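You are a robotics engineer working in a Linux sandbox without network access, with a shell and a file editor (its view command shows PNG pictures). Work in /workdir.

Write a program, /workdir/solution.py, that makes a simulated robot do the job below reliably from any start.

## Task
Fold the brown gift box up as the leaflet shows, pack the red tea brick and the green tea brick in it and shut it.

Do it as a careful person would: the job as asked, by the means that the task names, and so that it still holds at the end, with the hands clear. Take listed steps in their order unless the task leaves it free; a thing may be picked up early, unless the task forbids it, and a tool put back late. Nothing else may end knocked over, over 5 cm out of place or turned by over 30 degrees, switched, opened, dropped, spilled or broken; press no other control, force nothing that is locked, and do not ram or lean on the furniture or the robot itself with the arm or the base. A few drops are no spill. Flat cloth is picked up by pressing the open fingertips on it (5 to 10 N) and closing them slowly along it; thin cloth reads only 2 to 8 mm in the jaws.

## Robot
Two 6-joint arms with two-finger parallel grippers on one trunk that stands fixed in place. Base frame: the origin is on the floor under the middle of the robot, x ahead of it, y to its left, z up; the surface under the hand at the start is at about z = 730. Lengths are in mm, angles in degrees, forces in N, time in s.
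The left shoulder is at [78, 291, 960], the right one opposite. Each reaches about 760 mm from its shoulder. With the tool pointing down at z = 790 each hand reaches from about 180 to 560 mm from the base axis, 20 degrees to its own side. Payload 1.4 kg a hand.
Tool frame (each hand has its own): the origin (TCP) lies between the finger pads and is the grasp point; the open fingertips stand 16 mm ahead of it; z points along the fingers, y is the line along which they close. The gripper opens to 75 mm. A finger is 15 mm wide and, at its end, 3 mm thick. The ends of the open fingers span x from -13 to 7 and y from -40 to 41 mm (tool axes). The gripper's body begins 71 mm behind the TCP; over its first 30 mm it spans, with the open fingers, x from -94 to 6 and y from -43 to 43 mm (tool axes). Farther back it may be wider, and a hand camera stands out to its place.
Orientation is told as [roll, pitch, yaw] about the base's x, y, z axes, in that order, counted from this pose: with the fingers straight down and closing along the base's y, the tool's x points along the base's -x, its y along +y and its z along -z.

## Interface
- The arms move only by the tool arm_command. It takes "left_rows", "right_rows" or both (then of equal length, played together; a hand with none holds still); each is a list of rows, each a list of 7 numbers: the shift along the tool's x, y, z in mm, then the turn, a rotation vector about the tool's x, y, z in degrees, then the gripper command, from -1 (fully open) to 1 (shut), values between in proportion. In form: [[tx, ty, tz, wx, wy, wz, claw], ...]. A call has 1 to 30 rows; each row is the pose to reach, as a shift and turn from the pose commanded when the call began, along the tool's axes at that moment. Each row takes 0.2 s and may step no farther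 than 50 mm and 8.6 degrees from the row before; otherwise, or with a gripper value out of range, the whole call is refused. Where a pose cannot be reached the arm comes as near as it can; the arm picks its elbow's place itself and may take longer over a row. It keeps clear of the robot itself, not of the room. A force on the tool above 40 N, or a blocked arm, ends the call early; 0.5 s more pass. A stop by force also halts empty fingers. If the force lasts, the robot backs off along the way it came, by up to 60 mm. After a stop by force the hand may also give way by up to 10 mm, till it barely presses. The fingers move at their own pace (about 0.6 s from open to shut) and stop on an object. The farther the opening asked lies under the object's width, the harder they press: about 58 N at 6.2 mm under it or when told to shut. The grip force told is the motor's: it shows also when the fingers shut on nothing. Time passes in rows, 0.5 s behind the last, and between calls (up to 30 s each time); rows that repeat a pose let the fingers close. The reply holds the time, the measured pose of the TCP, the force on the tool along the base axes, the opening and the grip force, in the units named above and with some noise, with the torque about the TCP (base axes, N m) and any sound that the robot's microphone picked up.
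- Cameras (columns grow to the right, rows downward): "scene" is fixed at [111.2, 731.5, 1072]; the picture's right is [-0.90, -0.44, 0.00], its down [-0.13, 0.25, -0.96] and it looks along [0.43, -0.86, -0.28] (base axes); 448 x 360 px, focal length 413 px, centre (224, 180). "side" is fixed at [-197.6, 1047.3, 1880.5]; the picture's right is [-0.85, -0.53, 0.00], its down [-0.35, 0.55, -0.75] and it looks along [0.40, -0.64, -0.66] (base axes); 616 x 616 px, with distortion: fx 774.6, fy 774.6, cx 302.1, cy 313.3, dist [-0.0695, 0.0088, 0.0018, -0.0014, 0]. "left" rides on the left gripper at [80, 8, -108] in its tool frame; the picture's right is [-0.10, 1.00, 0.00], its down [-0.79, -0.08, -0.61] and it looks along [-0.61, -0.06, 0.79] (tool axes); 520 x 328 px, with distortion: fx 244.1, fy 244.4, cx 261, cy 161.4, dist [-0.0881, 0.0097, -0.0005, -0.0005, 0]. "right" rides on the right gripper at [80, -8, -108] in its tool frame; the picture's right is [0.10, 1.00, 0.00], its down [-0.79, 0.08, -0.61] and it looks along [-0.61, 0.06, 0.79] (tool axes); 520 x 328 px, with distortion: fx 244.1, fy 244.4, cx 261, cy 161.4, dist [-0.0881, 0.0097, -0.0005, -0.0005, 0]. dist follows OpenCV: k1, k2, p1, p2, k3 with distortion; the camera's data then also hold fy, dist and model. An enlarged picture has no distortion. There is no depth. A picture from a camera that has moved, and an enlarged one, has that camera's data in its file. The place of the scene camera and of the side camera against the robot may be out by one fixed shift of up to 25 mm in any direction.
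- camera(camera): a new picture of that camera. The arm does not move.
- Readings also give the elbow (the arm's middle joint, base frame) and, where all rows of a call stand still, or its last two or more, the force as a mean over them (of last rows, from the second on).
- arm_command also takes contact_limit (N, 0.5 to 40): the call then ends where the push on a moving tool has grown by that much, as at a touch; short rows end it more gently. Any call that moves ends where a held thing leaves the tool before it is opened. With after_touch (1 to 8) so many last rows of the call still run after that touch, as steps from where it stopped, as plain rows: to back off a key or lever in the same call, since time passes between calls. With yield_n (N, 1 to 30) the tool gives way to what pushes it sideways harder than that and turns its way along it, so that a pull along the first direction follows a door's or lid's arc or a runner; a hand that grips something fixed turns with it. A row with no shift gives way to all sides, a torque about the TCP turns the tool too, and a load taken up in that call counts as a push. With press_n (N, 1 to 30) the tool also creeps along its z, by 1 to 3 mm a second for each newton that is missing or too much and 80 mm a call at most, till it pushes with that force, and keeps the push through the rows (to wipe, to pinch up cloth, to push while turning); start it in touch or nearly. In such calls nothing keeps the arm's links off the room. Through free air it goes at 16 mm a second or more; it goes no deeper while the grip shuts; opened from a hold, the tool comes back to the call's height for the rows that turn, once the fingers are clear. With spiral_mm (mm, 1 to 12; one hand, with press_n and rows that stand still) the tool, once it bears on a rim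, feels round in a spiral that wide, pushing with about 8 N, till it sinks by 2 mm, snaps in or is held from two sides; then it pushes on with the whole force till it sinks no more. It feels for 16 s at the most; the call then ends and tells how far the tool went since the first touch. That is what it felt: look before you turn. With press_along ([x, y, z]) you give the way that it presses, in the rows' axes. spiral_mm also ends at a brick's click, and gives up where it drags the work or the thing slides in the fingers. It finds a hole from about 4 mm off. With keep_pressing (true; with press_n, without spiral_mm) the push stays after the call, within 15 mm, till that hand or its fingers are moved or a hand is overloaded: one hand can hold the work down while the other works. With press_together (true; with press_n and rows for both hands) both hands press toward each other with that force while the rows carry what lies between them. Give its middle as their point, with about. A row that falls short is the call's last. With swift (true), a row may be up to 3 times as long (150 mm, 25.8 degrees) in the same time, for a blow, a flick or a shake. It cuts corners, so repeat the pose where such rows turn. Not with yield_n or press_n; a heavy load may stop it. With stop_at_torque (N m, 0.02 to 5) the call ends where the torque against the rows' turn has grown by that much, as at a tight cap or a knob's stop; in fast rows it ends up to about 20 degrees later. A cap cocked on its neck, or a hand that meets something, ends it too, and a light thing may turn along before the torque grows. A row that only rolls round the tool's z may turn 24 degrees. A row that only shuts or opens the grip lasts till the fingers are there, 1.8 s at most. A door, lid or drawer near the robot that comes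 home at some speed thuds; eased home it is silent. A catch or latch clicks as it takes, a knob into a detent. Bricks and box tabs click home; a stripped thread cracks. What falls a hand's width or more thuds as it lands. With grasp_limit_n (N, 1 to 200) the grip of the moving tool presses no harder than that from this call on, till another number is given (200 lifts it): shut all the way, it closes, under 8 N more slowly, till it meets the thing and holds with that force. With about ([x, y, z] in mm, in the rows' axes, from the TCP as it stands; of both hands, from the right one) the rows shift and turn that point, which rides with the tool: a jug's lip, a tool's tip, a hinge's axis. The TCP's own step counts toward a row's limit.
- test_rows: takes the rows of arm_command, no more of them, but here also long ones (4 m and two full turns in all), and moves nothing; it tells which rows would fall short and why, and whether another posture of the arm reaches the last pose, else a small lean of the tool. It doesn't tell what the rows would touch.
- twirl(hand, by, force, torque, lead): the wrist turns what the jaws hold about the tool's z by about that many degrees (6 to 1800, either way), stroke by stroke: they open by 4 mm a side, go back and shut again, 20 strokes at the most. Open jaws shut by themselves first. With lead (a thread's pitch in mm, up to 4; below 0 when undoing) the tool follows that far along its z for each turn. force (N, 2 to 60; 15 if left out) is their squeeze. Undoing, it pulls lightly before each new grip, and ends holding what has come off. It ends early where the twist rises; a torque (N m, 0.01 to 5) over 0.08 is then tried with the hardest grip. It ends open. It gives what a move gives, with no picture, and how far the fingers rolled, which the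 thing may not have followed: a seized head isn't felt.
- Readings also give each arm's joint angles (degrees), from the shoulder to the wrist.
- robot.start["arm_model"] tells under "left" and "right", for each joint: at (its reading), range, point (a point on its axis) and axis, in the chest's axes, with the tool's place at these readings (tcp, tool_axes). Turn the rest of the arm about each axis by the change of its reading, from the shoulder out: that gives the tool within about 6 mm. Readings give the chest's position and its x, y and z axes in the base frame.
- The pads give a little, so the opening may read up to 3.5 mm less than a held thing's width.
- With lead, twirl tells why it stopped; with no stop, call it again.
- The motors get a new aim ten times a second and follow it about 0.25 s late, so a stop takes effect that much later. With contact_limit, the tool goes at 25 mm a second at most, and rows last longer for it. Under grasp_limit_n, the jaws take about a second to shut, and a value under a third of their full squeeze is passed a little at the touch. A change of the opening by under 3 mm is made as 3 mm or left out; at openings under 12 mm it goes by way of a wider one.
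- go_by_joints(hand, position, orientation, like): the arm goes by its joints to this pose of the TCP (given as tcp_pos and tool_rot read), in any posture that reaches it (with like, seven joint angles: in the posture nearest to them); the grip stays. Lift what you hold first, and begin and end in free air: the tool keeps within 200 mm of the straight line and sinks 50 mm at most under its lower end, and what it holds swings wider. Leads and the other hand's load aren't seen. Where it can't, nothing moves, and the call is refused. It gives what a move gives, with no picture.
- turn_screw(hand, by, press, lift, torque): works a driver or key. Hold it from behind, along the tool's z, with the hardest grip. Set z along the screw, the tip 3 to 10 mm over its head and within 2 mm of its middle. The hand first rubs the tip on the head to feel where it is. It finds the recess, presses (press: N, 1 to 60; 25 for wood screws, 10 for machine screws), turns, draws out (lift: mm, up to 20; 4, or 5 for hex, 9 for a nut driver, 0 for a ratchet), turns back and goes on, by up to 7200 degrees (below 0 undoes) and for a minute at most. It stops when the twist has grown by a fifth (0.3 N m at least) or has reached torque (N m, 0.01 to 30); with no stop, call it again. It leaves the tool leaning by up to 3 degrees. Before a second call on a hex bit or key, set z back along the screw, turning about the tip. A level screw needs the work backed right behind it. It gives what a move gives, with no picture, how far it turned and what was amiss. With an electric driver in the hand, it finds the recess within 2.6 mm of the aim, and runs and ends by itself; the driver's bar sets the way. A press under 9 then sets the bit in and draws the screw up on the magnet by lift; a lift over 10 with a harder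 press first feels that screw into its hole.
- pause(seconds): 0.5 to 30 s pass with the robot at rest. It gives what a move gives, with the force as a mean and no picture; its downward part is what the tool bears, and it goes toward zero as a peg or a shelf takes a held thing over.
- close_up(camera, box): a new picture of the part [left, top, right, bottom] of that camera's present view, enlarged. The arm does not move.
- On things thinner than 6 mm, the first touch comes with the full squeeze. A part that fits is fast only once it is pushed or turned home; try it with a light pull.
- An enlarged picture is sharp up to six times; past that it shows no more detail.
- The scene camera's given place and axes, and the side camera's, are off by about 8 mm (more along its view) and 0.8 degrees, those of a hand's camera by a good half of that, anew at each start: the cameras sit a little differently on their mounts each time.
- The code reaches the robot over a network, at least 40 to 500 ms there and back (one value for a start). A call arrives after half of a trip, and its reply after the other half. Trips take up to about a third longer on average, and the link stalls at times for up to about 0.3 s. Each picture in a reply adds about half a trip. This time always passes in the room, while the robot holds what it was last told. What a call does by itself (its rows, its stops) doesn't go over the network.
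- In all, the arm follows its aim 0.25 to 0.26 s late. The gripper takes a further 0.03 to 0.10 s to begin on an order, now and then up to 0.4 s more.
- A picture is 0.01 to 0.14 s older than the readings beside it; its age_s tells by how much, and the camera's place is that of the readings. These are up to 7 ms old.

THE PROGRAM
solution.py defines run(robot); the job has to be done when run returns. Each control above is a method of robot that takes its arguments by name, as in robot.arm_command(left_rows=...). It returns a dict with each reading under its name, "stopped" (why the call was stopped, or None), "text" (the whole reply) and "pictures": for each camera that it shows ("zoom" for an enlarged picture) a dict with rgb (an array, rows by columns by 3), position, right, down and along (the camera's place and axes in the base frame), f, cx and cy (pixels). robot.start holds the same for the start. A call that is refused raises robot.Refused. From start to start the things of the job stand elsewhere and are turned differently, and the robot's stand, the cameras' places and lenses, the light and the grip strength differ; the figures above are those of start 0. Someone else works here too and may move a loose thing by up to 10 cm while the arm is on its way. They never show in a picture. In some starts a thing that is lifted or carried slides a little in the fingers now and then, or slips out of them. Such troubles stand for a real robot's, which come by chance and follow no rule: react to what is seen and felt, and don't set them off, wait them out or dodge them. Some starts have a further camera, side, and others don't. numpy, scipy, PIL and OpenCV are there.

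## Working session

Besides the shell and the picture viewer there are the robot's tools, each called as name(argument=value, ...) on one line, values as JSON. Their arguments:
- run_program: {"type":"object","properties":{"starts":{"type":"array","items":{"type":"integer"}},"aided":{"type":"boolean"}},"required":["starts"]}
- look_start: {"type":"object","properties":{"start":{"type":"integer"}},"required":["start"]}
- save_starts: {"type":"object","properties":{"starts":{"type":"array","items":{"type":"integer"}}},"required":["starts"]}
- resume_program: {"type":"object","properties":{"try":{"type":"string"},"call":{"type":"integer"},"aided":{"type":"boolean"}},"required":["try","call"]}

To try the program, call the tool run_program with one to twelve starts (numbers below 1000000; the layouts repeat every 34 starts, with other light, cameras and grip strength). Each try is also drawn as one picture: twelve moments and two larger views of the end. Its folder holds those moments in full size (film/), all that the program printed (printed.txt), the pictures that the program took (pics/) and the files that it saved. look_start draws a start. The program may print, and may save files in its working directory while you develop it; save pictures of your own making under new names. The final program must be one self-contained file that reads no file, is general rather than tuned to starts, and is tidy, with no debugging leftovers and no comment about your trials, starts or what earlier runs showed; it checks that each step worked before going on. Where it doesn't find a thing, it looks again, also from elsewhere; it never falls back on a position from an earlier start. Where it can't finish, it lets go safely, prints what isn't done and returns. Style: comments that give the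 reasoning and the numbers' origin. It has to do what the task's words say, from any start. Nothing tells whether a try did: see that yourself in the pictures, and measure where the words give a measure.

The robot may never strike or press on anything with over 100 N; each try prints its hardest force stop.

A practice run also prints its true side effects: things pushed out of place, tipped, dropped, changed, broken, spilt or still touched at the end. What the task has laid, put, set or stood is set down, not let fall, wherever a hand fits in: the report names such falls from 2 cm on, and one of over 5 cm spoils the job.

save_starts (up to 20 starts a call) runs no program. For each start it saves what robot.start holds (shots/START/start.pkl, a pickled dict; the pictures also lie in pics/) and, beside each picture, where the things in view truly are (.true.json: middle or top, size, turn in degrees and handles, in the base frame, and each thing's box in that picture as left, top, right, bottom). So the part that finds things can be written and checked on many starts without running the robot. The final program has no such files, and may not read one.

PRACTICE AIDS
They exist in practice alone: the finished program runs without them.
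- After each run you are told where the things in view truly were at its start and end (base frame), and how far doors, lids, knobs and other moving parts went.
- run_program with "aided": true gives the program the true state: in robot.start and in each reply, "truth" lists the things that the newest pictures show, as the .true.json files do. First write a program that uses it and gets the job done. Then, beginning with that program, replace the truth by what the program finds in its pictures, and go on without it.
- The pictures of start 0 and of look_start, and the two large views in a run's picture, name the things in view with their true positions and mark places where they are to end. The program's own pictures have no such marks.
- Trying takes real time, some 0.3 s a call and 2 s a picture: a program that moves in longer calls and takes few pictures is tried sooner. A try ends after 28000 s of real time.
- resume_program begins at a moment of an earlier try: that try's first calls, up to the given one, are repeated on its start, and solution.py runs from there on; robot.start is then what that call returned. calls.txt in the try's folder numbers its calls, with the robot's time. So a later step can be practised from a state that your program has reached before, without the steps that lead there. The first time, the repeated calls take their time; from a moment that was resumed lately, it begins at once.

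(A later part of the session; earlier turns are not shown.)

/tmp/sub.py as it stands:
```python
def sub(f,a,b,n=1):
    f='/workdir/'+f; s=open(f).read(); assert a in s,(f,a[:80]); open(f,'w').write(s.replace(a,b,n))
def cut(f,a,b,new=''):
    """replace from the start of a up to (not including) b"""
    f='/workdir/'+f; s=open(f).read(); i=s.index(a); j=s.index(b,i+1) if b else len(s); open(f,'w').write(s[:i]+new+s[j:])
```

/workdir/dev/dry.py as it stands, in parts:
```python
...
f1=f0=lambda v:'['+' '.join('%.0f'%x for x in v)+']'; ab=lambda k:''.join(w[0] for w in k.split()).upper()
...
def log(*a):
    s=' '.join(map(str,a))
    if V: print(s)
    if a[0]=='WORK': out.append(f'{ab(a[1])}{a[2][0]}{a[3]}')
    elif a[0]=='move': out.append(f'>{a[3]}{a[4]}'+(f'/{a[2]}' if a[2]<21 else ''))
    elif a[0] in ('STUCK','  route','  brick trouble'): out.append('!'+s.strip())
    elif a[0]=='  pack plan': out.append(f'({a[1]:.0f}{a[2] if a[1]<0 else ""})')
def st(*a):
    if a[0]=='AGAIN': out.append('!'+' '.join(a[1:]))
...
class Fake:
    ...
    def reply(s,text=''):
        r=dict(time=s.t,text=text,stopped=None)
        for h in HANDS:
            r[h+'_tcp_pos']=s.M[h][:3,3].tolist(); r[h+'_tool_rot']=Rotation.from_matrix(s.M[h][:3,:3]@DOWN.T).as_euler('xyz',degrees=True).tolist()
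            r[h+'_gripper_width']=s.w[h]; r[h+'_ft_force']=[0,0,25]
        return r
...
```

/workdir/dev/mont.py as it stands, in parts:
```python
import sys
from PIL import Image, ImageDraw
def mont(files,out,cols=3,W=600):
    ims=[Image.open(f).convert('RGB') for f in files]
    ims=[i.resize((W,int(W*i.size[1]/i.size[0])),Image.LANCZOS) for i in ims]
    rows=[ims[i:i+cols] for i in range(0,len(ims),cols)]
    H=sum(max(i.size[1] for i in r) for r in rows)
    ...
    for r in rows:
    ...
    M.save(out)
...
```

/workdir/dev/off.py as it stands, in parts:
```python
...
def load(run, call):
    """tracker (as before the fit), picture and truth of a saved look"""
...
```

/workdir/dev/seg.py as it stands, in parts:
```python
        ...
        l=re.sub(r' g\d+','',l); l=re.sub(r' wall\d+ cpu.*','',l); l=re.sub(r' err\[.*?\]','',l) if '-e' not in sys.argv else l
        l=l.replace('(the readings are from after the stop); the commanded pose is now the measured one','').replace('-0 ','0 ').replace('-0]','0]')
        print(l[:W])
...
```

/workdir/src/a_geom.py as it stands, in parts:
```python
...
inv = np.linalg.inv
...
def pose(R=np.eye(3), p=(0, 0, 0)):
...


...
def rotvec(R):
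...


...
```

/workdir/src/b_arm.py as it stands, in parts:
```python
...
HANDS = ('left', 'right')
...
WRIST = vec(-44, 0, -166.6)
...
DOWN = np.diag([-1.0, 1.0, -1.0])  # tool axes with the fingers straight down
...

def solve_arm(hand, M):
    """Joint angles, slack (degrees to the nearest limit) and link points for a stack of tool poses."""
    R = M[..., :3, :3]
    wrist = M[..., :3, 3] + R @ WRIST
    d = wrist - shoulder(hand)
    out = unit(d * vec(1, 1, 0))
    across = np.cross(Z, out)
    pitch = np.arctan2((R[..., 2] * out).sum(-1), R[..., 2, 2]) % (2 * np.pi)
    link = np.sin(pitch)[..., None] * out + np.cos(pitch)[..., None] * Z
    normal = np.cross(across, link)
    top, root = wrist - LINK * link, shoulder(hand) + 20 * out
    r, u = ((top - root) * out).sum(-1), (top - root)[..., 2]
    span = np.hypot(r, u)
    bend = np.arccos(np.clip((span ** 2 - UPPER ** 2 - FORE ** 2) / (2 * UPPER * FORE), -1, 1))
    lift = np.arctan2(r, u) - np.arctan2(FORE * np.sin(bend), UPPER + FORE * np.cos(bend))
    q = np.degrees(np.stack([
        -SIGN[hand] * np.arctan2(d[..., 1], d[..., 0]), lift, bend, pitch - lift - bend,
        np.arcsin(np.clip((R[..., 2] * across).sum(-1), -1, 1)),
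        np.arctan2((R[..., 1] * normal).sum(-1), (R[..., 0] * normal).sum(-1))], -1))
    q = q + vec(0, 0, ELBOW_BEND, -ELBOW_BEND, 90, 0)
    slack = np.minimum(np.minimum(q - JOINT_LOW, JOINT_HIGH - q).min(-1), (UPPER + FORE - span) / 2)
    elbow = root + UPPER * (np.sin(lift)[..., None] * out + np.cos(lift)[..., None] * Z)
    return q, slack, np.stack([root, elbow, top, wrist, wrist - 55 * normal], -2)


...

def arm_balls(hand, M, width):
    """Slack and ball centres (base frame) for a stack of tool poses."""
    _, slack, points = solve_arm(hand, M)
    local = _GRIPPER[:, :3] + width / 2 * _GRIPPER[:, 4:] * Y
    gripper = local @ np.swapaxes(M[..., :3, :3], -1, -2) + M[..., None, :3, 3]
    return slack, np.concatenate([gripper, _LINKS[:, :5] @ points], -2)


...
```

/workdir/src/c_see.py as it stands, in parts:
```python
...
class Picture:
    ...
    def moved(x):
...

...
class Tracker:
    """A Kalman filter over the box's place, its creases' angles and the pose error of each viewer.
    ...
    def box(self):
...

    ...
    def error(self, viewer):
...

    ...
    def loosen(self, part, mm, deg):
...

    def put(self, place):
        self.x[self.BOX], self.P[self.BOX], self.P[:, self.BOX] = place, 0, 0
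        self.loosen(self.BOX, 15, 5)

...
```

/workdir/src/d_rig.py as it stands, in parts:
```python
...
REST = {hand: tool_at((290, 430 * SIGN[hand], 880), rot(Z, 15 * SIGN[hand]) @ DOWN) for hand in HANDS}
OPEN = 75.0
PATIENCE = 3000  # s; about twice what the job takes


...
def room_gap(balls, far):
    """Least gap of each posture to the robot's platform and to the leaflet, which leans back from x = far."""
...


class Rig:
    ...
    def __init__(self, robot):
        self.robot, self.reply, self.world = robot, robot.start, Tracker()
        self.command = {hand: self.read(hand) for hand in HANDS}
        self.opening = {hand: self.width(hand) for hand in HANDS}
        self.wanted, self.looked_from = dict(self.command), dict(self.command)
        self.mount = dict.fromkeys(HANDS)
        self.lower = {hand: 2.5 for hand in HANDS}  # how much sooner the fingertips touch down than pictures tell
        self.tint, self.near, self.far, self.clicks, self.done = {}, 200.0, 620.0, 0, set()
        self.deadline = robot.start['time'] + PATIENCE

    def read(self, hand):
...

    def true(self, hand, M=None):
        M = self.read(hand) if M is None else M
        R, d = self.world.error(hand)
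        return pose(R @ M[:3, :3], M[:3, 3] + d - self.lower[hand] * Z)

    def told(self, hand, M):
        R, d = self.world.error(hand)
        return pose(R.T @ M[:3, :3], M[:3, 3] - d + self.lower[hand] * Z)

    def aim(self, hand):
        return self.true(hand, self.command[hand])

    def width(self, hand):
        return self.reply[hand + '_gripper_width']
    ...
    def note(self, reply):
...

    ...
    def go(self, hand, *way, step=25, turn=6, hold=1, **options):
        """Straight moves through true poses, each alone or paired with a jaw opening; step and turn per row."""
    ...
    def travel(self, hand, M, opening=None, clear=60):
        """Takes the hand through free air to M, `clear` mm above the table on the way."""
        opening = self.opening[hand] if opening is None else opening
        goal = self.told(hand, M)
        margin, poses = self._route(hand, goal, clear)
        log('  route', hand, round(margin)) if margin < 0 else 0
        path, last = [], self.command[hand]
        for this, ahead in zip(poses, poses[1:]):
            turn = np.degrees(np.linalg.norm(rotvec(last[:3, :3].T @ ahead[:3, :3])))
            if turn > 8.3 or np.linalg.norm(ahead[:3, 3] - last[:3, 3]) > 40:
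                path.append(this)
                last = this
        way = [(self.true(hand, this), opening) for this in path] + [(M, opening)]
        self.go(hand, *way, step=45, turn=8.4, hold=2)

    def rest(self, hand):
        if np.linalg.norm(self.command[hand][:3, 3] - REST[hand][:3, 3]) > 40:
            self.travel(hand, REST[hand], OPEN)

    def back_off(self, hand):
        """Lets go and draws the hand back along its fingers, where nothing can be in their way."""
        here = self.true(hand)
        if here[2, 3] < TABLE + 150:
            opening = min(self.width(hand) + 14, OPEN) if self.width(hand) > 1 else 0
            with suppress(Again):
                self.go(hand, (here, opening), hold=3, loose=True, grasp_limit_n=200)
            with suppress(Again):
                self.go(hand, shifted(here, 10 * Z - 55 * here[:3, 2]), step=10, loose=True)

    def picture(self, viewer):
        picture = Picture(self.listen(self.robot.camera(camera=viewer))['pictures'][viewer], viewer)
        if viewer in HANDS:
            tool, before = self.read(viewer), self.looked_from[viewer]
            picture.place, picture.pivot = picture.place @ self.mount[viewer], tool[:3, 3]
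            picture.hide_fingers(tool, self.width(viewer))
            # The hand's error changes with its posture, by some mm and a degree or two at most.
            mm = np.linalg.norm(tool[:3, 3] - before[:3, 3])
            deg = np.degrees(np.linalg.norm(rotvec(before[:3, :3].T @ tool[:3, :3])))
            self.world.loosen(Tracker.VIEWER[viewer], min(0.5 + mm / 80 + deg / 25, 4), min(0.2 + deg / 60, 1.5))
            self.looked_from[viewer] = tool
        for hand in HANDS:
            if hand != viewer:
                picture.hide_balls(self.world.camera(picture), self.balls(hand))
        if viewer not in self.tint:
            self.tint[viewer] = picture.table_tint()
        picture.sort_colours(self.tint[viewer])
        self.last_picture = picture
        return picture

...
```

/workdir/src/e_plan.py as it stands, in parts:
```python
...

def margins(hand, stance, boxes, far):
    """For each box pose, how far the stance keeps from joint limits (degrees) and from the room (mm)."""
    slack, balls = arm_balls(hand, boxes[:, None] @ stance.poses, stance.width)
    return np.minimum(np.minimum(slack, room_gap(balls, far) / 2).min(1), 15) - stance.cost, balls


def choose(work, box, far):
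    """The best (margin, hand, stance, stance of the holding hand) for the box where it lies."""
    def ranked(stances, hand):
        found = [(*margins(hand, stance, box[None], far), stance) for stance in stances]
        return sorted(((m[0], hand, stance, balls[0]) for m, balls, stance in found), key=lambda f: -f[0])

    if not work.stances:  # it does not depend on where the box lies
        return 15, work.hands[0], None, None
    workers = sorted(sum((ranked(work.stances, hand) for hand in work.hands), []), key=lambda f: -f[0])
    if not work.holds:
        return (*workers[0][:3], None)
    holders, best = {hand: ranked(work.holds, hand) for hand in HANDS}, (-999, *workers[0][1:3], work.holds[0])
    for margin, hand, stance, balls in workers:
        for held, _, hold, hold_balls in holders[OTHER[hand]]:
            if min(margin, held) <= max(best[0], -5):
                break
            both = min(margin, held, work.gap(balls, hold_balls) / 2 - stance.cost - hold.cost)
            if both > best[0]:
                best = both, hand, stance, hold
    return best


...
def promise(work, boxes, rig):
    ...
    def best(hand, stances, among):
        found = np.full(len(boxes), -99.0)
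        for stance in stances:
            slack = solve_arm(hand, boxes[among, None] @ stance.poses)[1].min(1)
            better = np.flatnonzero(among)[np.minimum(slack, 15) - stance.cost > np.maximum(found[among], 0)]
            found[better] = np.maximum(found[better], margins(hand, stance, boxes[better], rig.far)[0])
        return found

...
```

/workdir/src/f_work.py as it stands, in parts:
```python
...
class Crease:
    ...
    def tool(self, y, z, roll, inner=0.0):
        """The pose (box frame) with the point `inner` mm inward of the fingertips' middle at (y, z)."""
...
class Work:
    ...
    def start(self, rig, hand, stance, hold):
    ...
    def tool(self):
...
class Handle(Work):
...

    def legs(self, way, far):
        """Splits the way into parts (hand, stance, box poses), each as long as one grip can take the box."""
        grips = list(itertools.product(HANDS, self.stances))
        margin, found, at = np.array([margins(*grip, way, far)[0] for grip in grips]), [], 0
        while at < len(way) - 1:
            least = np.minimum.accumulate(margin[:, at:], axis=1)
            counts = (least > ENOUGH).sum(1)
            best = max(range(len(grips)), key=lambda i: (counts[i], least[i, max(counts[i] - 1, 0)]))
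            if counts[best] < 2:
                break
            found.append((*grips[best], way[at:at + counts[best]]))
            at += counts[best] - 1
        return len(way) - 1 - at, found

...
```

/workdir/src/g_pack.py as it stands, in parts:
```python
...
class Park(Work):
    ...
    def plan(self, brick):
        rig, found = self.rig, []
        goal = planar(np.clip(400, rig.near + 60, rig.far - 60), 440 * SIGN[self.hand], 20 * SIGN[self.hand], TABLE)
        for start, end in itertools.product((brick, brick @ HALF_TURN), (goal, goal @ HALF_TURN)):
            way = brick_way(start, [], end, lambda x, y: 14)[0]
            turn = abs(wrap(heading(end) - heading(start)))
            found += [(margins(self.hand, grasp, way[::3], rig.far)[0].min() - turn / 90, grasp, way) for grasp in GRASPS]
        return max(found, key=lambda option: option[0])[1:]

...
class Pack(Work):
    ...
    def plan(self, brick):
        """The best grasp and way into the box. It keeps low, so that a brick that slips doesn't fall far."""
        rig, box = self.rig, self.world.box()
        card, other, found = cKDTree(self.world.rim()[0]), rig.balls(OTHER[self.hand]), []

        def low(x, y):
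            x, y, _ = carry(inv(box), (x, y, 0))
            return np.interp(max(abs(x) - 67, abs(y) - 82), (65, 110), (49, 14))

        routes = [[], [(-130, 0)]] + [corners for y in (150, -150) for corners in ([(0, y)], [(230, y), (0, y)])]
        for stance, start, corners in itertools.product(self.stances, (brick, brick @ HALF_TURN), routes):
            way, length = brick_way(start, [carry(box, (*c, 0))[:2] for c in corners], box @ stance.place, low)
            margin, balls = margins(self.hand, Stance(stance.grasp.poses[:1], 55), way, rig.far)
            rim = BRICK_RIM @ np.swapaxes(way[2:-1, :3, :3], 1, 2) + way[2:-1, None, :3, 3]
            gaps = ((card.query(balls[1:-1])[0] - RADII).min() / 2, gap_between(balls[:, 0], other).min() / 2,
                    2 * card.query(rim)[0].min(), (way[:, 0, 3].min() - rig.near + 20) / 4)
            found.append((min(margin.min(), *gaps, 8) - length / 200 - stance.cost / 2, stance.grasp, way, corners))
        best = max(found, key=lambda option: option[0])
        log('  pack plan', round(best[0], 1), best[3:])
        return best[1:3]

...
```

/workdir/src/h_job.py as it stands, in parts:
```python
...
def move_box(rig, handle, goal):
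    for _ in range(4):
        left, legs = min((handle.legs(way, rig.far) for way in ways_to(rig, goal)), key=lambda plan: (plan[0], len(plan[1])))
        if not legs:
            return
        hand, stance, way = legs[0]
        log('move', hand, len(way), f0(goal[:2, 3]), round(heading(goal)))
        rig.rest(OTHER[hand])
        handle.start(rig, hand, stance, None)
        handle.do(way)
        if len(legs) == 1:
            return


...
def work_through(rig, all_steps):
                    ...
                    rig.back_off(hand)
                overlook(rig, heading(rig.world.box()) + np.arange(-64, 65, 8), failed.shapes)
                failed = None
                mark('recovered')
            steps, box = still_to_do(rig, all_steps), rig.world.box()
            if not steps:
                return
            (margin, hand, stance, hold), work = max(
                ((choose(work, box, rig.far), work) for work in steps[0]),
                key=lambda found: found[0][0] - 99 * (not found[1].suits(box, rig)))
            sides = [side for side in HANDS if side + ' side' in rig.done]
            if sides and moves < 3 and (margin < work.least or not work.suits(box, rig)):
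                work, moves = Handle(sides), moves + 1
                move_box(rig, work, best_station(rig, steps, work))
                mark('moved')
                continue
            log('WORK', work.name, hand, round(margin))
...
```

```bash
cd /workdir; sed -n '17,26p;50,56p' runs/049_start49/calls.txt | tr '\n' ';'; ls runs/049_start49/pics/*.png | head -40 | xargs -n1 basename | tr '\n' ' '; grep -h "^touch" runs/049_start{36,42,44,46,48,50}/log.txt | head -0; for s in 36 42 44 46 48 50 52 55; do echo "$s: $(grep '^touch\|^  #' runs/049_start$s/log.txt | sed 's/^  # .*/#/; s/^touch [^ ]* \[\([^ ]*\) \([^ ]*\) .*/\1,\2/' | tr '\n' ' ' | cut -c1-330)"; done
```

```text
17 32.9 s arm_command;18 34.7 s arm_command;19 38.1 s arm_command;20 38.2 s camera;21 40.2 s arm_command;22 44.4 s arm_command;23 46.7 s arm_command;24 46.8 s camera;25 48.1 s arm_command;26 49.5 s arm_command;50 76.8 s arm_command;51 76.9 s camera;52 77.0 s camera;53 80.6 s arm_command;54 80.7 s camera;55 82.9 s arm_command;56 84.3 s arm_command;000_left.png 000_right.png 000_scene.png 000_side.png 004_zoom.png 005_zoom.png 006_scene.png 007_left.png 008_right.png 014_left.png 025_right.png 031_right.png 038_scene.png 039_left.png 040_right.png 045_right.png 046_scene.png 048_right.png 049_scene.png 051_right.png 052_scene.png 054_right.png 055_scene.png 057_right.png 058_scene.png 060_right.png 061_scene.png 063_right.png 071_scene.png 072_left.png 073_right.png 078_right.png 086_scene.png 087_left.png 088_right.png 093_right.png 094_scene.png 096_right.png 097_scene.png 099_right.png 36: -0.7,-1.3 1.3,-1.8 3.0,1.8 1.8,-1.4 0.7,-0.3 0.4,1.5 0.1,-0.8 0.5,-2.1 1.2,-1.4 # 1.9,-2.7 2.1,-0.9 2.2,0.4 1.8,-2.4 1.8,0.1 1.2,1.1 0.3,0.9 0.9,-1.3 # 
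42: 0.8,1.2 2.4,1.3 1.1,1.7 0.8,1.9 0.8,-2.0 1.3,-0.6 -0.4,-0.6 0.9,-2.7 0.5,2.1 -0.9,2.7 -0.7,2.6 # # 0.8,-2.4 0.3,-1.3 1.1,-0.5 0.9,-1.0 1.7,-0.7 -0.5,0.5 0.7,-0.9 0.2,-1.0 0.6,-1.6 2.0,-0.9 
44: -0.2,-1.1 0.4,1.3 0.5,0.8 1.6,-0.5 1.2,-0.5 -0.6,-0.7 -0.2,2.5 1.5,-1.8 1.5,0.8 0.6,-1.3 -0.9,0.7 # # 2.0,1.4 # 0.4,0.7 0.5,-1.6 2.7,1.4 0.6,-2.5 1.9,1.3 1.1,0.1 1.8,0.5 0.1,-1.3 # 
46: 0.6,1.8 0.9,1.6 1.1,-0.1 -0.1,1.6 0.9,1.7 -0.0,1.7 0.9,1.5 1.8,0.7 2.0,1.5 # -0.2,-2.0 # 0.0,0.0 0.3,-1.2 0.4,-2.1 -0.2,-0.0 -0.4,-1.0 0.1,-1.1 -0.8,-0.6 -0.7,0.3 # # # 
48: 0.1,-1.0 0.4,-1.5 -0.6,-0.1 0.3,-1.0 0.6,2.2 1.7,1.3 0.8,-0.8 -0.9,1.3 0.6,-0.5 -1.0,-0.3 1.0,-1.0 # # 1.8,-1.7 # 1.5,1.2 1.9,0.9 2.3,-0.4 0.5,-1.5 1.8,0.3 1.3,2.1 3.8,1.6 1.1,2.4 1.5,1.8 0.8,1.7 2.7,0.3 # # 
50: 2.3,1.8 -0.3,0.7 -0.4,0.5 1.3,-0.1 1.3,0.5 1.0,1.1 0.7,0.2 0.7,-0.5 1.2,0.5 0.0,0.8 0.9,1.7 # 0.4,-0.2 1.0,0.3 0.9,-0.9 1.8,0.7 0.4,0.6 1.3,-0.2 1.6,-1.6 0.9,-1.2 1.6,0.7 1.8,-0.7 0.6,-0.3 0.6,-0.1 # 
52: 0.4,-1.1 1.2,-0.7 2.1,0.1 0.8,2.3 0.6,0.5 2.5,0.1 -0.0,2.2 1.6,0.3 -0.7,2.2 -0.3,0.8 # 1.5,-0.2 1.3,-0.0 0.5,-2.0 -0.5,1.3 0.4,-0.4 2.5,-0.8 0.5,-0.8 1.8,0.6 0.6,0.3 
55: 0.8,0.6 1.4,1.4 2.3,-0.4 1.8,-0.6 1.1,-0.7 2.7,0.6 0.7,-0.9 2.6,2.3 0.4,1.9 1.7,2.7 # # 0.9,2.7 # # 2.6,1.8 # 1.9,-3.1 # # 1.0,0.2 # 
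```

```bash
cd /workdir; python3 dev/mont.py 2 520 runs/049_start49/pics/025_right.png runs/049_start49/pics/031_right.png runs/049_start49/pics/063_right.png runs/049_start49/pics/078_right.png; for n in 025 031 063 078; do python3 -c "
import json;d=json.load(open('runs/049_start49/pics/${n}_right.json'));print([round(x) for x in d['position']],d['along'],d.get('age_s'))"; done
```

```text
[488, -32, 888] [0.5343, -0.6536, -0.5359] 0.132
[487, -35, 901] [0.5456, -0.6612, -0.5151] 0.117
[493, -43, 877] [0.4666, -0.6964, -0.5452] 0.125
[469, -43, 882] [0.5505, -0.6386, -0.5377] 0.124
```

View /tmp/m.png

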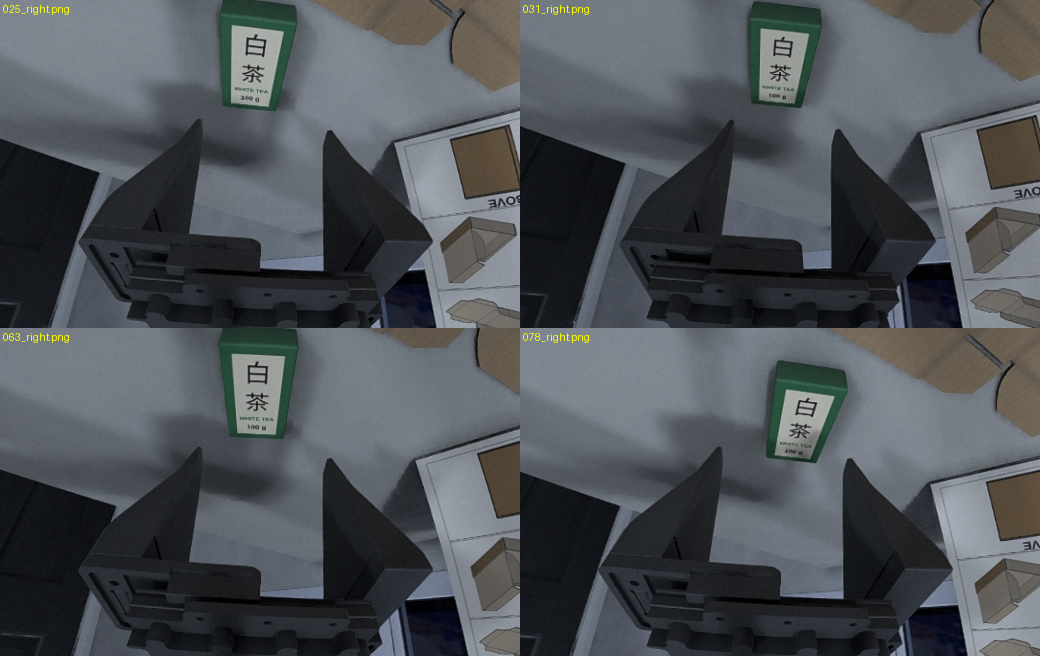

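```bash
cd /workdir; for s in 44 46 42 51 55; do echo "---- $s"; awk '/WORK tabs/{n++} n==1' runs/049_start$s/log.txt | awk '/mark|AGAIN/{print;exit} {print}' | grep -v "^hold\|^stood\|^ready\|^opened" | sed 's/(the readings are from after the stop); the commanded pose is now the measured one//; s/ [lr]:F\[[^]]*\] w0\.0 g[0-9]*//; s/ B\[[^]]*\]-\?[0-9]*//; s/ c[0-9]* t[0-9]*//; s/box\[[^]]*\]//' | cut -c1-140; done; python3 - <<'EOF'
import pickle,numpy as np
rows,L2=pickle.load(open('/tmp/reg.pkl','rb'))
up=[r['dz'] for r in rows if r['R'][2,2]<-0.95]; le=[r['dz'] for r in rows if r['R'][2,2]>-0.9]
print(np.mean(up),np.std(up),np.mean(le),np.std(le))
EOF
```

```text
---- 44
WORK tabs left 10
  look right c239 met0.70  err[3.4 2.2 -5.3 -2.0 -0.8 3.0] WT=53/57 IW=14/8
  look left c244 met0.88  err[5.2 8.3 1.7 -0.3 -1.3 -2.1] IW=13/8
touch -4 [-0.9 0.7 -0.0] [0.5 -0.3 1.1] [0 1 5]
over l:F[-8 -2 0] w47.3 g2 tilt1 LFE=103 RFE=101 [31.0 65.1] [1.4 28.3]
turn95 l:F[-10 -0 13] w37.2 g0 LFE=104 IW=35 RFE=103 BW=1 RS=82 [38.0 44.7] [4.7 28.1]
  # 256 ['stopped in row 7 (left hand): the held thing left the tool; the commanded pose is now the measured one']
turn135 l:F[-5 2 2] w30.2 g3 LFE=93 WT=84 IW=55 FW=90 LS=88 RFE=93 RS=88 [34.6 20.2] [4.6 16.6]
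down l:F[-4 0 5] w30.2 g2 LFE=92 WT=91 LS=89 RFE=92 RS=89
squeezed l:F[-2 1 -3] w8.5 g41 tilt1 LFE=90 WT=71 IW=109 LS=88 RFE=90 RS=88 [8.7 10.1]
wiped l:F[-2 -1 27] w8.5 g40 WT=72 IW=108 [9.8 -0.1]
  # 262 ['heard: click, click']
squeezed l:F[-1 -2 0] w8.7 g42 tilt1 WT=80 IW=100 BW=2 [7.1 7.8]
wiped l:F[-3 -2 27] w8.5 g41 LS=88 [9.0 -0.2]
  look left c266 met0.83  err[5.2 11.1 -0.4 0.6 -1.1 -1.5] WT=85/80 LFE=80/90 RS=84/88
rolled l:F[1 1 -1] w39.6 g0 BW=0
== mark tabs call 267 t642 wall1183 cpu28 mb135
---- 46
WORK tabs right 12
  look left c208 met0.90  err[2.7 7.1 -5.7 1.9 1.7 2.0]
  look right c214 met0.78  err[1.8 -4.8 2.2 0.3 -0.4 -0.0]
touch -1 [2.0 1.5 -0.0] [-0.1 -1.2 -0.7] [-1 -1 4]
over r:F[-4 1 -0] w47.9 g2 tilt1 RFE=99 LFE=99 BW=1 [31.8 69.3] [2.0 31.8]
turn95 r:F[-7 -0 8] w37.8 g0 RFE=104 LFE=104 WT=57 IW=32 FW=92 [38.6 44.5] [4.9 27.5]
turn135 r:F[-4 -1 13] w31.2 g3 RFE=95 RS=83 LFE=95 LS=83 WT=48 IW=79 FW=91 [35.9 26.8] [5.0 22.5]
  # 226 ['stopped in row 2 (right hand): the held thing left the tool; the commanded pose is now the measured one']
down r:F[-4 1 4] w29.3 g3 RFE=92 RS=87 LFE=92 LS=87 WT=77 IW=72 FW=89
squeezed r:F[-1 -2 0] w8.6 g50 RFE=90 LFE=90 WT=68 IW=112 FW=90 [7.8 7.9]
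wiped r:F[-2 -3 22] w9.1 g15 RS=88 LS=88 WT=78 IW=102 [7.9 2.0]
squeezed r:F[-1 -3 2] w8.6 g50 WT=76 IW=105 [8.0 7.2]
wiped r:F[-2 -4 26] w8.9 g26 WT=76 IW=104 [7.4 2.7]
squeezed r:F[-1 -3 2] w8.6 g50 WT=75 IW=106 [8.1 7.3]
wiped r:F[-3 -3 21] w9.5 g10 WT=78 IW=103 [8.4 0.1]
  look right c239 met0.80  err[-7.7 -8.6 6.8 -0.2 0.4 -2.3] FW=84/89 WT=39/77 IW=56/102 LFE=79/90 RFE=81/90
touch -1 [-0.2 -2.0 -0.0] [0.4 -0.4 3.0] [-0 -1 6]
  # 247 ['heard: click, click']
pressed r:F[0 2 2] w0.0 g34 WT=81 IW=98
rolled r:F[-1 1 0] w0.0 g34
== mark tabs call 249 t573 wall997 cpu26 mb141
---- 42
WORK tabs right 14
  look left c246 met0.67  err[2.9 11.9 0.6 2.7 1.0 0.7]
  look right c250 met0.80  err[-0.5 0.9 3.6 -2.7 1.9 -0.5]
touch 1.5 [-0.7 2.6 0.0] [0.9 0.2 2.3] [-2 -2 5]
over r:F[-5 3 0] w47.5 g2 tilt1 LFE=99 RFE=100 BW=1 [31.9 70.6] [2.3 33.5]
turn95 r:F[-7 -3 10] w37.7 g1 RFE=102 WT=58 IW=35 [38.4 46.0] [4.7 29.1]
  # 260 ['stopped in row 7 (right hand): the held thing left the tool; the commanded pose is now the measured one']
turn135 r:F[-3 2 4] w29.8 g3 LS=88 LFE=91 RFE=91 RS=88 WT=80 IW=57 BW=0 FW=88 [34.5 23.4] [4.9 19.9]
down r:F[-3 2 3] w30.0 g3 LS=89 LFE=90 RFE=90 RS=89 WT=89 IW=58
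squeezed r:F[-1 -2 -0] w8.4 g44 LS=88 RS=88 WT=70 IW=110 FW=90 [8.9 8.4]
  # 264 ['heard: click, click']
wiped r:F[-2 1 22] w9.1 g16 WT=80 IW=100 [9.3 2.4]
  look right c267 met0.81  err[1.3 -3.2 5.1 -3.2 1.7 -1.8] WT=85/80 LS=84/88 RFE=84/90
rolled r:F[-1 0 -1] w40.1 g0
== mark tabs call 268 t617 wall1133 cpu33 mb141
---- 51
WORK tabs right 10
  look left c223 met0.81  err[0.7 -12.1 1.9 -1.5 -0.3 0.8] IW=14/9 RBE=-4/1
  look right c227 met0.93  err[5.2 -13.8 -7.9 -0.8 -5.4 4.7] WT=47/54 IW=16/9 RS=85/79
touch -7 [-0.1 2.2 -0.0] [0.1 -0.8 -3.3] [-2 -0 4]
over r:F[-8 2 2] w47.2 g2 tilt3 RFE=103 LFE=105 FW=93 IW=9 [30.7 63.7] [1.4 26.7]
turn95 r:F[-10 2 12] w37.1 g0 RFE=107 WT=54 IW=32 BW=1 RS=80 RBE=-1 [38.1 39.3] [4.9 22.7]
turn135 r:F[-8 6 27] w31.0 g4 RFE=100 LFE=101 LS=81 FW=92 WT=30 IW=78 [36.4 25.0] [5.8 20.5]
  # 241 ['stopped in row 6 (right hand): the held thing left the tool; the commanded pose is now the measured one']
down r:F[-5 1 6] w30.2 g5 RFE=92 LFE=92 LS=84 FW=90 WT=48 IW=94 RS=84
squeezed r:F[-2 1 -0] w8.6 g43 tilt1 RFE=90 LFE=90 LS=87 WT=60 IW=119 RS=87 RBE=1 [7.6 3.9]
wiped r:F[-4 2 27] w8.3 g42 WT=62 IW=118 [9.3 -4.4]
squeezed r:F[-0 1 -8] w9.0 g40 tilt3 WT=63 IW=117 BW=3 RBE=3 [6.8 0.3]
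wiped r:F[-4 -1 15] w8.6 g22 WT=67 IW=113 BW=2 RS=88 RBE=1 [8.5 -9.7]
squeezed r:F[0 2 -8] w9.0 g40 tilt3 WT=64 IW=116 BW=3 RBE=3 [7.0 0.5]
wiped r:F[-4 -1 17] w8.6 g38 WT=67 IW=113 BW=2 RBE=2 [8.6 -9.2]
  # 253 ['stopped in row 5 (right hand): the held thing left the tool; the commanded pose is now the measured one']
  look right c255 met0.89  err[9.4 -11.9 -2.9 -1.3 -4.7 7.4] IW=58/63 RBE=-4/4
rolled r:F[-0 -1 -0] w40.0 g0 RFE=82 LFE=81 LS=80 FW=53 IW=63 BW=0 RS=83 RBE=1
AGAIN r:F[-0 -1 -0] w40.0 g0 tabs the front wall does not lock
---- 55
WORK tabs right 14
  look left c236 met0.63  err[4.1 -5.7 0.3 2.2 -1.1 -1.3] RBE=-4/1
  look right c241 met0.81  err[1.3 -5.4 0.3 0.9 -5.2 1.9] RBE=-4/1
touch -4 [1.7 2.7 0.0] [0.1 -0.5 -0.6] [-1 -2 6]
over r:F[-5 1 -0] w47.3 g2 LFE=104 RFE=105 BW=1 [32.1 68.4] [2.8 31.3]
turn95 r:F[-6 1 8] w37.4 g1 IW=26 WT=60 RFE=107 [35.6 44.0] [1.9 27.9]
turn135 r:F[-8 1 17] w30.8 g3 LFE=99 IW=77 WT=38 FW=92 RFE=100 [30.9 32.0] [0.3 28.2]
  # 254 ['stopped in row 2 (right hand): the held thing left the tool; the commanded pose is now the measured one']
down r:F[-5 -1 4] w29.1 g4 LFE=91 IW=59 WT=88 FW=89 LS=89 RFE=91 RS=89
squeezed r:F[-3 -2 2] w8.7 g43 LFE=90 IW=110 WT=70 FW=90 LS=88 RFE=90 RS=88 [3.6 8.6]
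wiped r:F[-3 -0 27] w8.5 g44 [2.5 5.1]
  # 258 ['stopped in row 2 (right hand): the force on the tool passed its limit at 40 N ']
AGAIN r:F[-1 2 2] w17.5 g0 IW=108 tabs stopped in row 2 (right hand): the force on the tool passed its limit at 40 N (the reading
0.25 2.0540955456449193 0.5496932515337424 2.4234127493594935
```

```bash
cd /workdir; cp -r src bak/src_run49; cat dev/sub.py; cat dev/dry.py; cat > /tmp/e1.py <<'EOF'
exec(open('/workdir/dev/sub.py').read())
# --- the error turns about the wrist
sub('src/b_arm.py','''def solve_arm(hand, M):''','''def lever(axes):
    """A hand's error is a turn about its wrist and a shift; the shift is counted at the TCP of an upright hand.

    This is the arm by which the turn moves the TCP farther, so that a leaning hand's height errs more.
    """
    return -axes @ WRIST - WRIST[2] * Z


def solve_arm(hand, M):''')
sub('src/b_arm.py','''def arm_balls(hand, M, width):
    """Slack and ball centres (base frame) for a stack of tool poses."""
    _, slack, points = solve_arm(hand, M)''','''def arm_balls(hand, M, width, told=None):
    """Slack and ball centres (base frame) for a stack of tool poses, which the arm takes when told others."""
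    _, slack, points = solve_arm(hand, M if told is None else told)''')
sub('src/d_rig.py','''        self.lower = {hand: 2.5 for hand in HANDS}  # how much sooner the fingertips touch down than pictures tell
''','')
sub('src/d_rig.py','''OPEN = 75.0
''','''OPEN = 75.0
LOWER = 2.7  # how much sooner the fingertips touch down than pictures tell
''')
cut('src/d_rig.py','''    def true(self, hand, M=None):''','''    def aim(self, hand):''','''    def true(self, hand, M=None):
        M = self.read(hand) if M is None else M
        R, d = self.world.error(hand)
        return pose(R @ M[:3, :3], M[:3, 3] + d + (R - np.eye(3)) @ lever(M[:3, :3]) - LOWER * Z)

    def told(self, hand, M):
        """The inverse of `true`, also for a stack of poses."""
        (R, d), M = self.world.error(hand), M.copy()
        M[..., :3, :3] = R.T @ M[..., :3, :3]
        M[..., :3, 3] -= d + lever(M[..., :3, :3]) @ (R - np.eye(3)).T - LOWER * Z
        return M

''')
sub('src/d_rig.py','picture.place, picture.pivot = picture.place @ self.mount[viewer], tool[:3, 3]','picture.place, picture.pivot = picture.place @ self.mount[viewer], tool[:3, 3] - lever(tool[:3, :3])')
sub('src/d_rig.py','''            self.world.loosen(Tracker.VIEWER[viewer], min(0.5 + mm / 80 + deg / 25, 4), min(0.2 + deg / 60, 1.5))''','''            self.world.wander(viewer, min(0.5 + mm / 80 + deg / 25, 4), min(0.1 + deg / 60, 1.5))''')
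sub('src/c_see.py','''    def put(self, place):''','''    def wander(self, hand, mm, deg):
        """The hand's error has changed. A weak pull toward none keeps box and hands from drifting off together."""
        self.loosen(self.VIEWER[hand], mm, deg)
        level = slice(self.VIEWER[hand].start, self.VIEWER[hand].start + 2)
        gain = self.P[:, level] @ np.linalg.inv(self.P[level, level] + 25 ** 2 * np.eye(2))
        self.x, self.P = self.x - gain @ self.x[level], self.P - gain @ self.P[level]

    def put(self, place):''')
# --- absolute resync
sub('src/d_rig.py','''        self.go(hand, *way, step=45, turn=8.4, hold=2)
''','''        self.go(hand, *way, step=45, turn=8.4, hold=2)
        self.realign(hand)

    def realign(self, hand):
        """Rows are steps from the robot's own aim, which a stop may have moved. In free air, where friction
        leaves the hand 4 mm off at the most, a greater gap shows this, and a move by the joints sets it right."""
        aim = self.command[hand]
        off = inv(aim) @ self.read(hand)
        log('  off', hand, f1(self.read(hand)[:3, 3] - aim[:3, 3]), f1(np.degrees(rotvec(off[:3, :3]))))
        if np.linalg.norm(off[:3, 3]) > 6 or np.degrees(np.linalg.norm(rotvec(off[:3, :3]))) > 2.5:
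            turn = Rotation.from_matrix(aim[:3, :3] @ DOWN).as_euler('xyz', degrees=True)
            with suppress(self.robot.Refused):
                self.note(self.robot.go_by_joints(hand=hand, position=aim[:3, 3].tolist(), orientation=turn.tolist(),
                                                  like=self.reply[hand + '_joint angles']))
            st('realigned', f1(self.read(hand)[:3, 3] - aim[:3, 3]))
''')
# --- margins by what is told
sub('src/e_plan.py','''def margins(hand, stance, boxes, far):''','''def margins(hand, stance, boxes, rig):''')
sub('src/e_plan.py','''    slack, balls = arm_balls(hand, boxes[:, None] @ stance.poses, stance.width)
    return np.minimum(np.minimum(slack, room_gap(balls, far) / 2).min(1), 15) - stance.cost, balls''','''    poses = boxes[:, None] @ stance.poses
    slack, balls = arm_balls(hand, poses, stance.width, rig.told(hand, poses))
    return np.minimum(np.minimum(slack, room_gap(balls, rig.far) / 2).min(1), 15) - stance.cost, balls''')
sub('src/e_plan.py','def choose(work, box, far):','def choose(work, box, rig):')
sub('src/e_plan.py','margins(hand, stance, box[None], far)','margins(hand, stance, box[None], rig)')
sub('src/e_plan.py','slack = solve_arm(hand, boxes[among, None] @ stance.poses)[1].min(1)','slack = solve_arm(hand, rig.told(hand, boxes[among, None] @ stance.poses))[1].min(1)')
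sub('src/e_plan.py','margins(hand, stance, boxes[better], rig.far)','margins(hand, stance, boxes[better], rig)')
sub('src/e_plan.py','choose(work, box, rig.far)','choose(work, box, rig)')
sub('src/h_job.py','choose(work, box, rig.far)','choose(work, box, rig)')
sub('src/h_job.py','handle.legs(way, rig.far)','handle.legs(way, rig)')
sub('src/f_work.py','def legs(self, way, far):','def legs(self, way, rig):')
sub('src/f_work.py','margins(*grip, way, far)','margins(*grip, way, rig)')
sub('src/g_pack.py','way[::3], rig.far)','way[::3], rig)')
sub('src/g_pack.py','55), way, rig.far)','55), way, rig)')
EOF
python3 /tmp/e1.py; grep -n "lower\[" src/*.py dev/dry.py dev/dbg.py; grep -n "^def inv" -A6 src/a_geom.py; python3 -c "
import pickle;r=pickle.load(open('/workdir/shots/0/start.pkl','rb'));print([k for k in r]);print(r['left_joint angles'])"
```

```text
def sub(f,a,b,n=1):
    f='/workdir/'+f; s=open(f).read(); assert a in s,(f,a[:80]); open(f,'w').write(s.replace(a,b,n))
def cut(f,a,b,new=''):
    """replace from the start of a up to (not including) b"""
    f='/workdir/'+f; s=open(f).read(); i=s.index(a); j=s.index(b,i+1) if b else len(s); open(f,'w').write(s[:i]+new+s[j:])
"""kinematic dry run of the whole job on the saved layouts: python3 dev/dry.py 0 1 2 ..."""
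import sys,pickle,glob,time,os
os.environ['OMP_NUM_THREADS']=os.environ['OPENBLAS_NUM_THREADS']='1'
exec(''.join(open(f).read() for f in sorted(glob.glob('/workdir/src/[a-h]_*.py'))))
exec(open('/workdir/dev/off.py').read().split('def truth_of')[1].split('import os')[0].join(['import json\ndef truth_of','']))
LAY=pickle.load(open('/workdir/dev/layouts.pkl','rb'))
f1=f0=lambda v:'['+' '.join('%.0f'%x for x in v)+']'; ab=lambda k:''.join(w[0] for w in k.split()).upper()
V=os.environ.get('V'); out=[]
def log(*a):
    s=' '.join(map(str,a))
    if V: print(s)
    if a[0]=='WORK': out.append(f'{ab(a[1])}{a[2][0]}{a[3]}')
    elif a[0]=='move': out.append(f'>{a[3]}{a[4]}'+(f'/{a[2]}' if a[2]<21 else ''))
    elif a[0] in ('STUCK','  route','  brick trouble'): out.append('!'+s.strip())
    elif a[0]=='  pack plan': out.append(f'({a[1]:.0f}{a[2] if a[1]<0 else ""})')
def st(*a):
    if a[0]=='AGAIN': out.append('!'+' '.join(a[1:]))
def snap(v): pass
def mark(n):
    r=Dev.robot
    if r.worst[0]<2 or r.worst[1]<22 or r.worst[2]<0: out.append('{s%.0f g%.0f r%.0f}'%tuple(r.worst))
    r.worst=[99,999,999]
class Dev: pass
class Fake:
    class Refused(Exception): pass
    def __init__(s,n):
        s.start=pickle.load(open(f'/workdir/shots/{n}/start.pkl','rb')); s.t=0; s.calls=0; s.worst=[99,999,999]
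        s.M={h:pose(Rotation.from_euler('xyz',s.start[h+'_tool_rot'],degrees=True).as_matrix()@DOWN,s.start[h+'_tcp_pos']) for h in HANDS}
        s.w={h:75 for h in HANDS}; s.limit=200; s.stay={h:None for h in HANDS}
    def reply(s,text=''):
        r=dict(time=s.t,text=text,stopped=None)
        for h in HANDS:
            r[h+'_tcp_pos']=s.M[h][:3,3].tolist(); r[h+'_tool_rot']=Rotation.from_matrix(s.M[h][:3,:3]@DOWN.T).as_euler('xyz',degrees=True).tolist()
            r[h+'_gripper_width']=s.w[h]; r[h+'_ft_force']=[0,0,25]
        return r
    def pause(s,seconds): s.t+=seconds+.5; return s.reply()
    def arm_command(s,grasp_limit_n=None,**k):
        s.calls+=1; base=dict(s.M); n=len(next(iter(k.values()))); s.t+=1.2+.2*n
        for i in range(n):
            new=dict(s.M)
            for h in HANDS:
                if h+'_rows' in k:
                    r=k[h+'_rows'][i]; new[h]=base[h]@pose(from_rotvec(np.radians(r[3:6])),r[:3]); d=inv(s.M[h])@new[h]
                    assert np.linalg.norm(d[:3,3])<50 and np.degrees(np.linalg.norm(rotvec(d[:3,:3])))<8.6, 'row too long'
                    w=(1-r[6])*37.5
                    if w>0: s.stay[h]=None
                    elif grasp_limit_n and grasp_limit_n<200 and s.stay[h] is None: s.stay[h]={12.5:s.w[h],35:47}.get(grasp_limit_n,2)
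                    s.w[h]=w if s.stay[h] is None else s.stay[h]
            B={h:arm_balls(h,new[h],s.w[h]) for h in HANDS}
            slack=min(B[h][0] for h in HANDS); gap=gap_between(B['left'][1],B['right'][1]); room=min(room_gap(B[h][1],Dev.rig.far) for h in HANDS)
            s.worst=[min(a,b) for a,b in zip(s.worst,(slack,gap,room))]
            if slack<-3 or gap<0: return s.reply(f'out of reach, approached as far as the arm can: row {i+1} (slack {slack:.0f} gap {gap:.0f} short by 9 mm and 9 degrees)')
            s.M=new
        return s.reply()
Rig.look=lambda s,v,shapes=():1
Rig.picture=lambda s,v:None
Rig.last_picture=None
def sightings(rig,p,colour):
    return [(1,Dev.bricks[colour])]
_bring=bring_brick
def bring_brick(rig,colour,*a):
    _bring(rig,colour,*a); Dev.bricks[colour]=rig.bricks[colour]
FrontRoll.clicked=lambda s:True
def overlook(rig,h,shapes=()):
    for hand in HANDS: rig.travel(hand,tool_at((290,190*SIGN[hand],980),rot(Z,-15*SIGN[hand])@DOWN),OPEN)
_survey=survey
def survey(rig):
    Dev.rig=rig; rig.bricks={}; tr=truth_of(Dev.n); b=tr['box']
    Dev.bricks={c:planar(*tr[c+' tea brick']['centre'][:2],tr[c+' tea brick']['yaw']+90,TABLE) for c in BRICK_HAND}
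    overlook(rig,0); rig.world.x[:3]=*b['centre'][:2],b['yaw']+90
    corners=carry(rig.world.box(),box_corners({})); rig.near,rig.far=corners[:,0].min(),corners[:,0].max()+10
    rig.bricks=dict(Dev.bricks); out.append(f'{f0(wrap(rig.world.x[:3]*(0,0,1))+rig.world.x[:3]*(1,1,0))} n{rig.near:.0f} f{rig.far:.0f}')
if __name__=='__main__':
  for n in map(int,sys.argv[1:]):
    Dev.n=n; Dev.robot=Fake(n); out.clear(); t0=time.process_time()
    run(Dev.robot); print(n,' '.join(out),f'T{Dev.robot.t:.0f} c{Dev.robot.calls} cpu{time.process_time()-t0:.0f}',flush=True)
['stopped', 'text', 'time', 'left_tcp_pos', 'left_tool_rot', 'left_ft_force', 'left_torque', 'left_gripper_width', 'left_grasp_force', 'left_joint angles', 'left_elbow', 'right_tcp_pos', 'right_tool_rot', 'right_ft_force', 'right_torque', 'right_gripper_width', 'right_grasp_force', 'right_joint angles', 'right_elbow', 'chest position', 'chest axes', 'pictures', 'arm_model']
[25.8, 7.1, 0.0, 89.0, 83.4, 89.6, 25.4]
```

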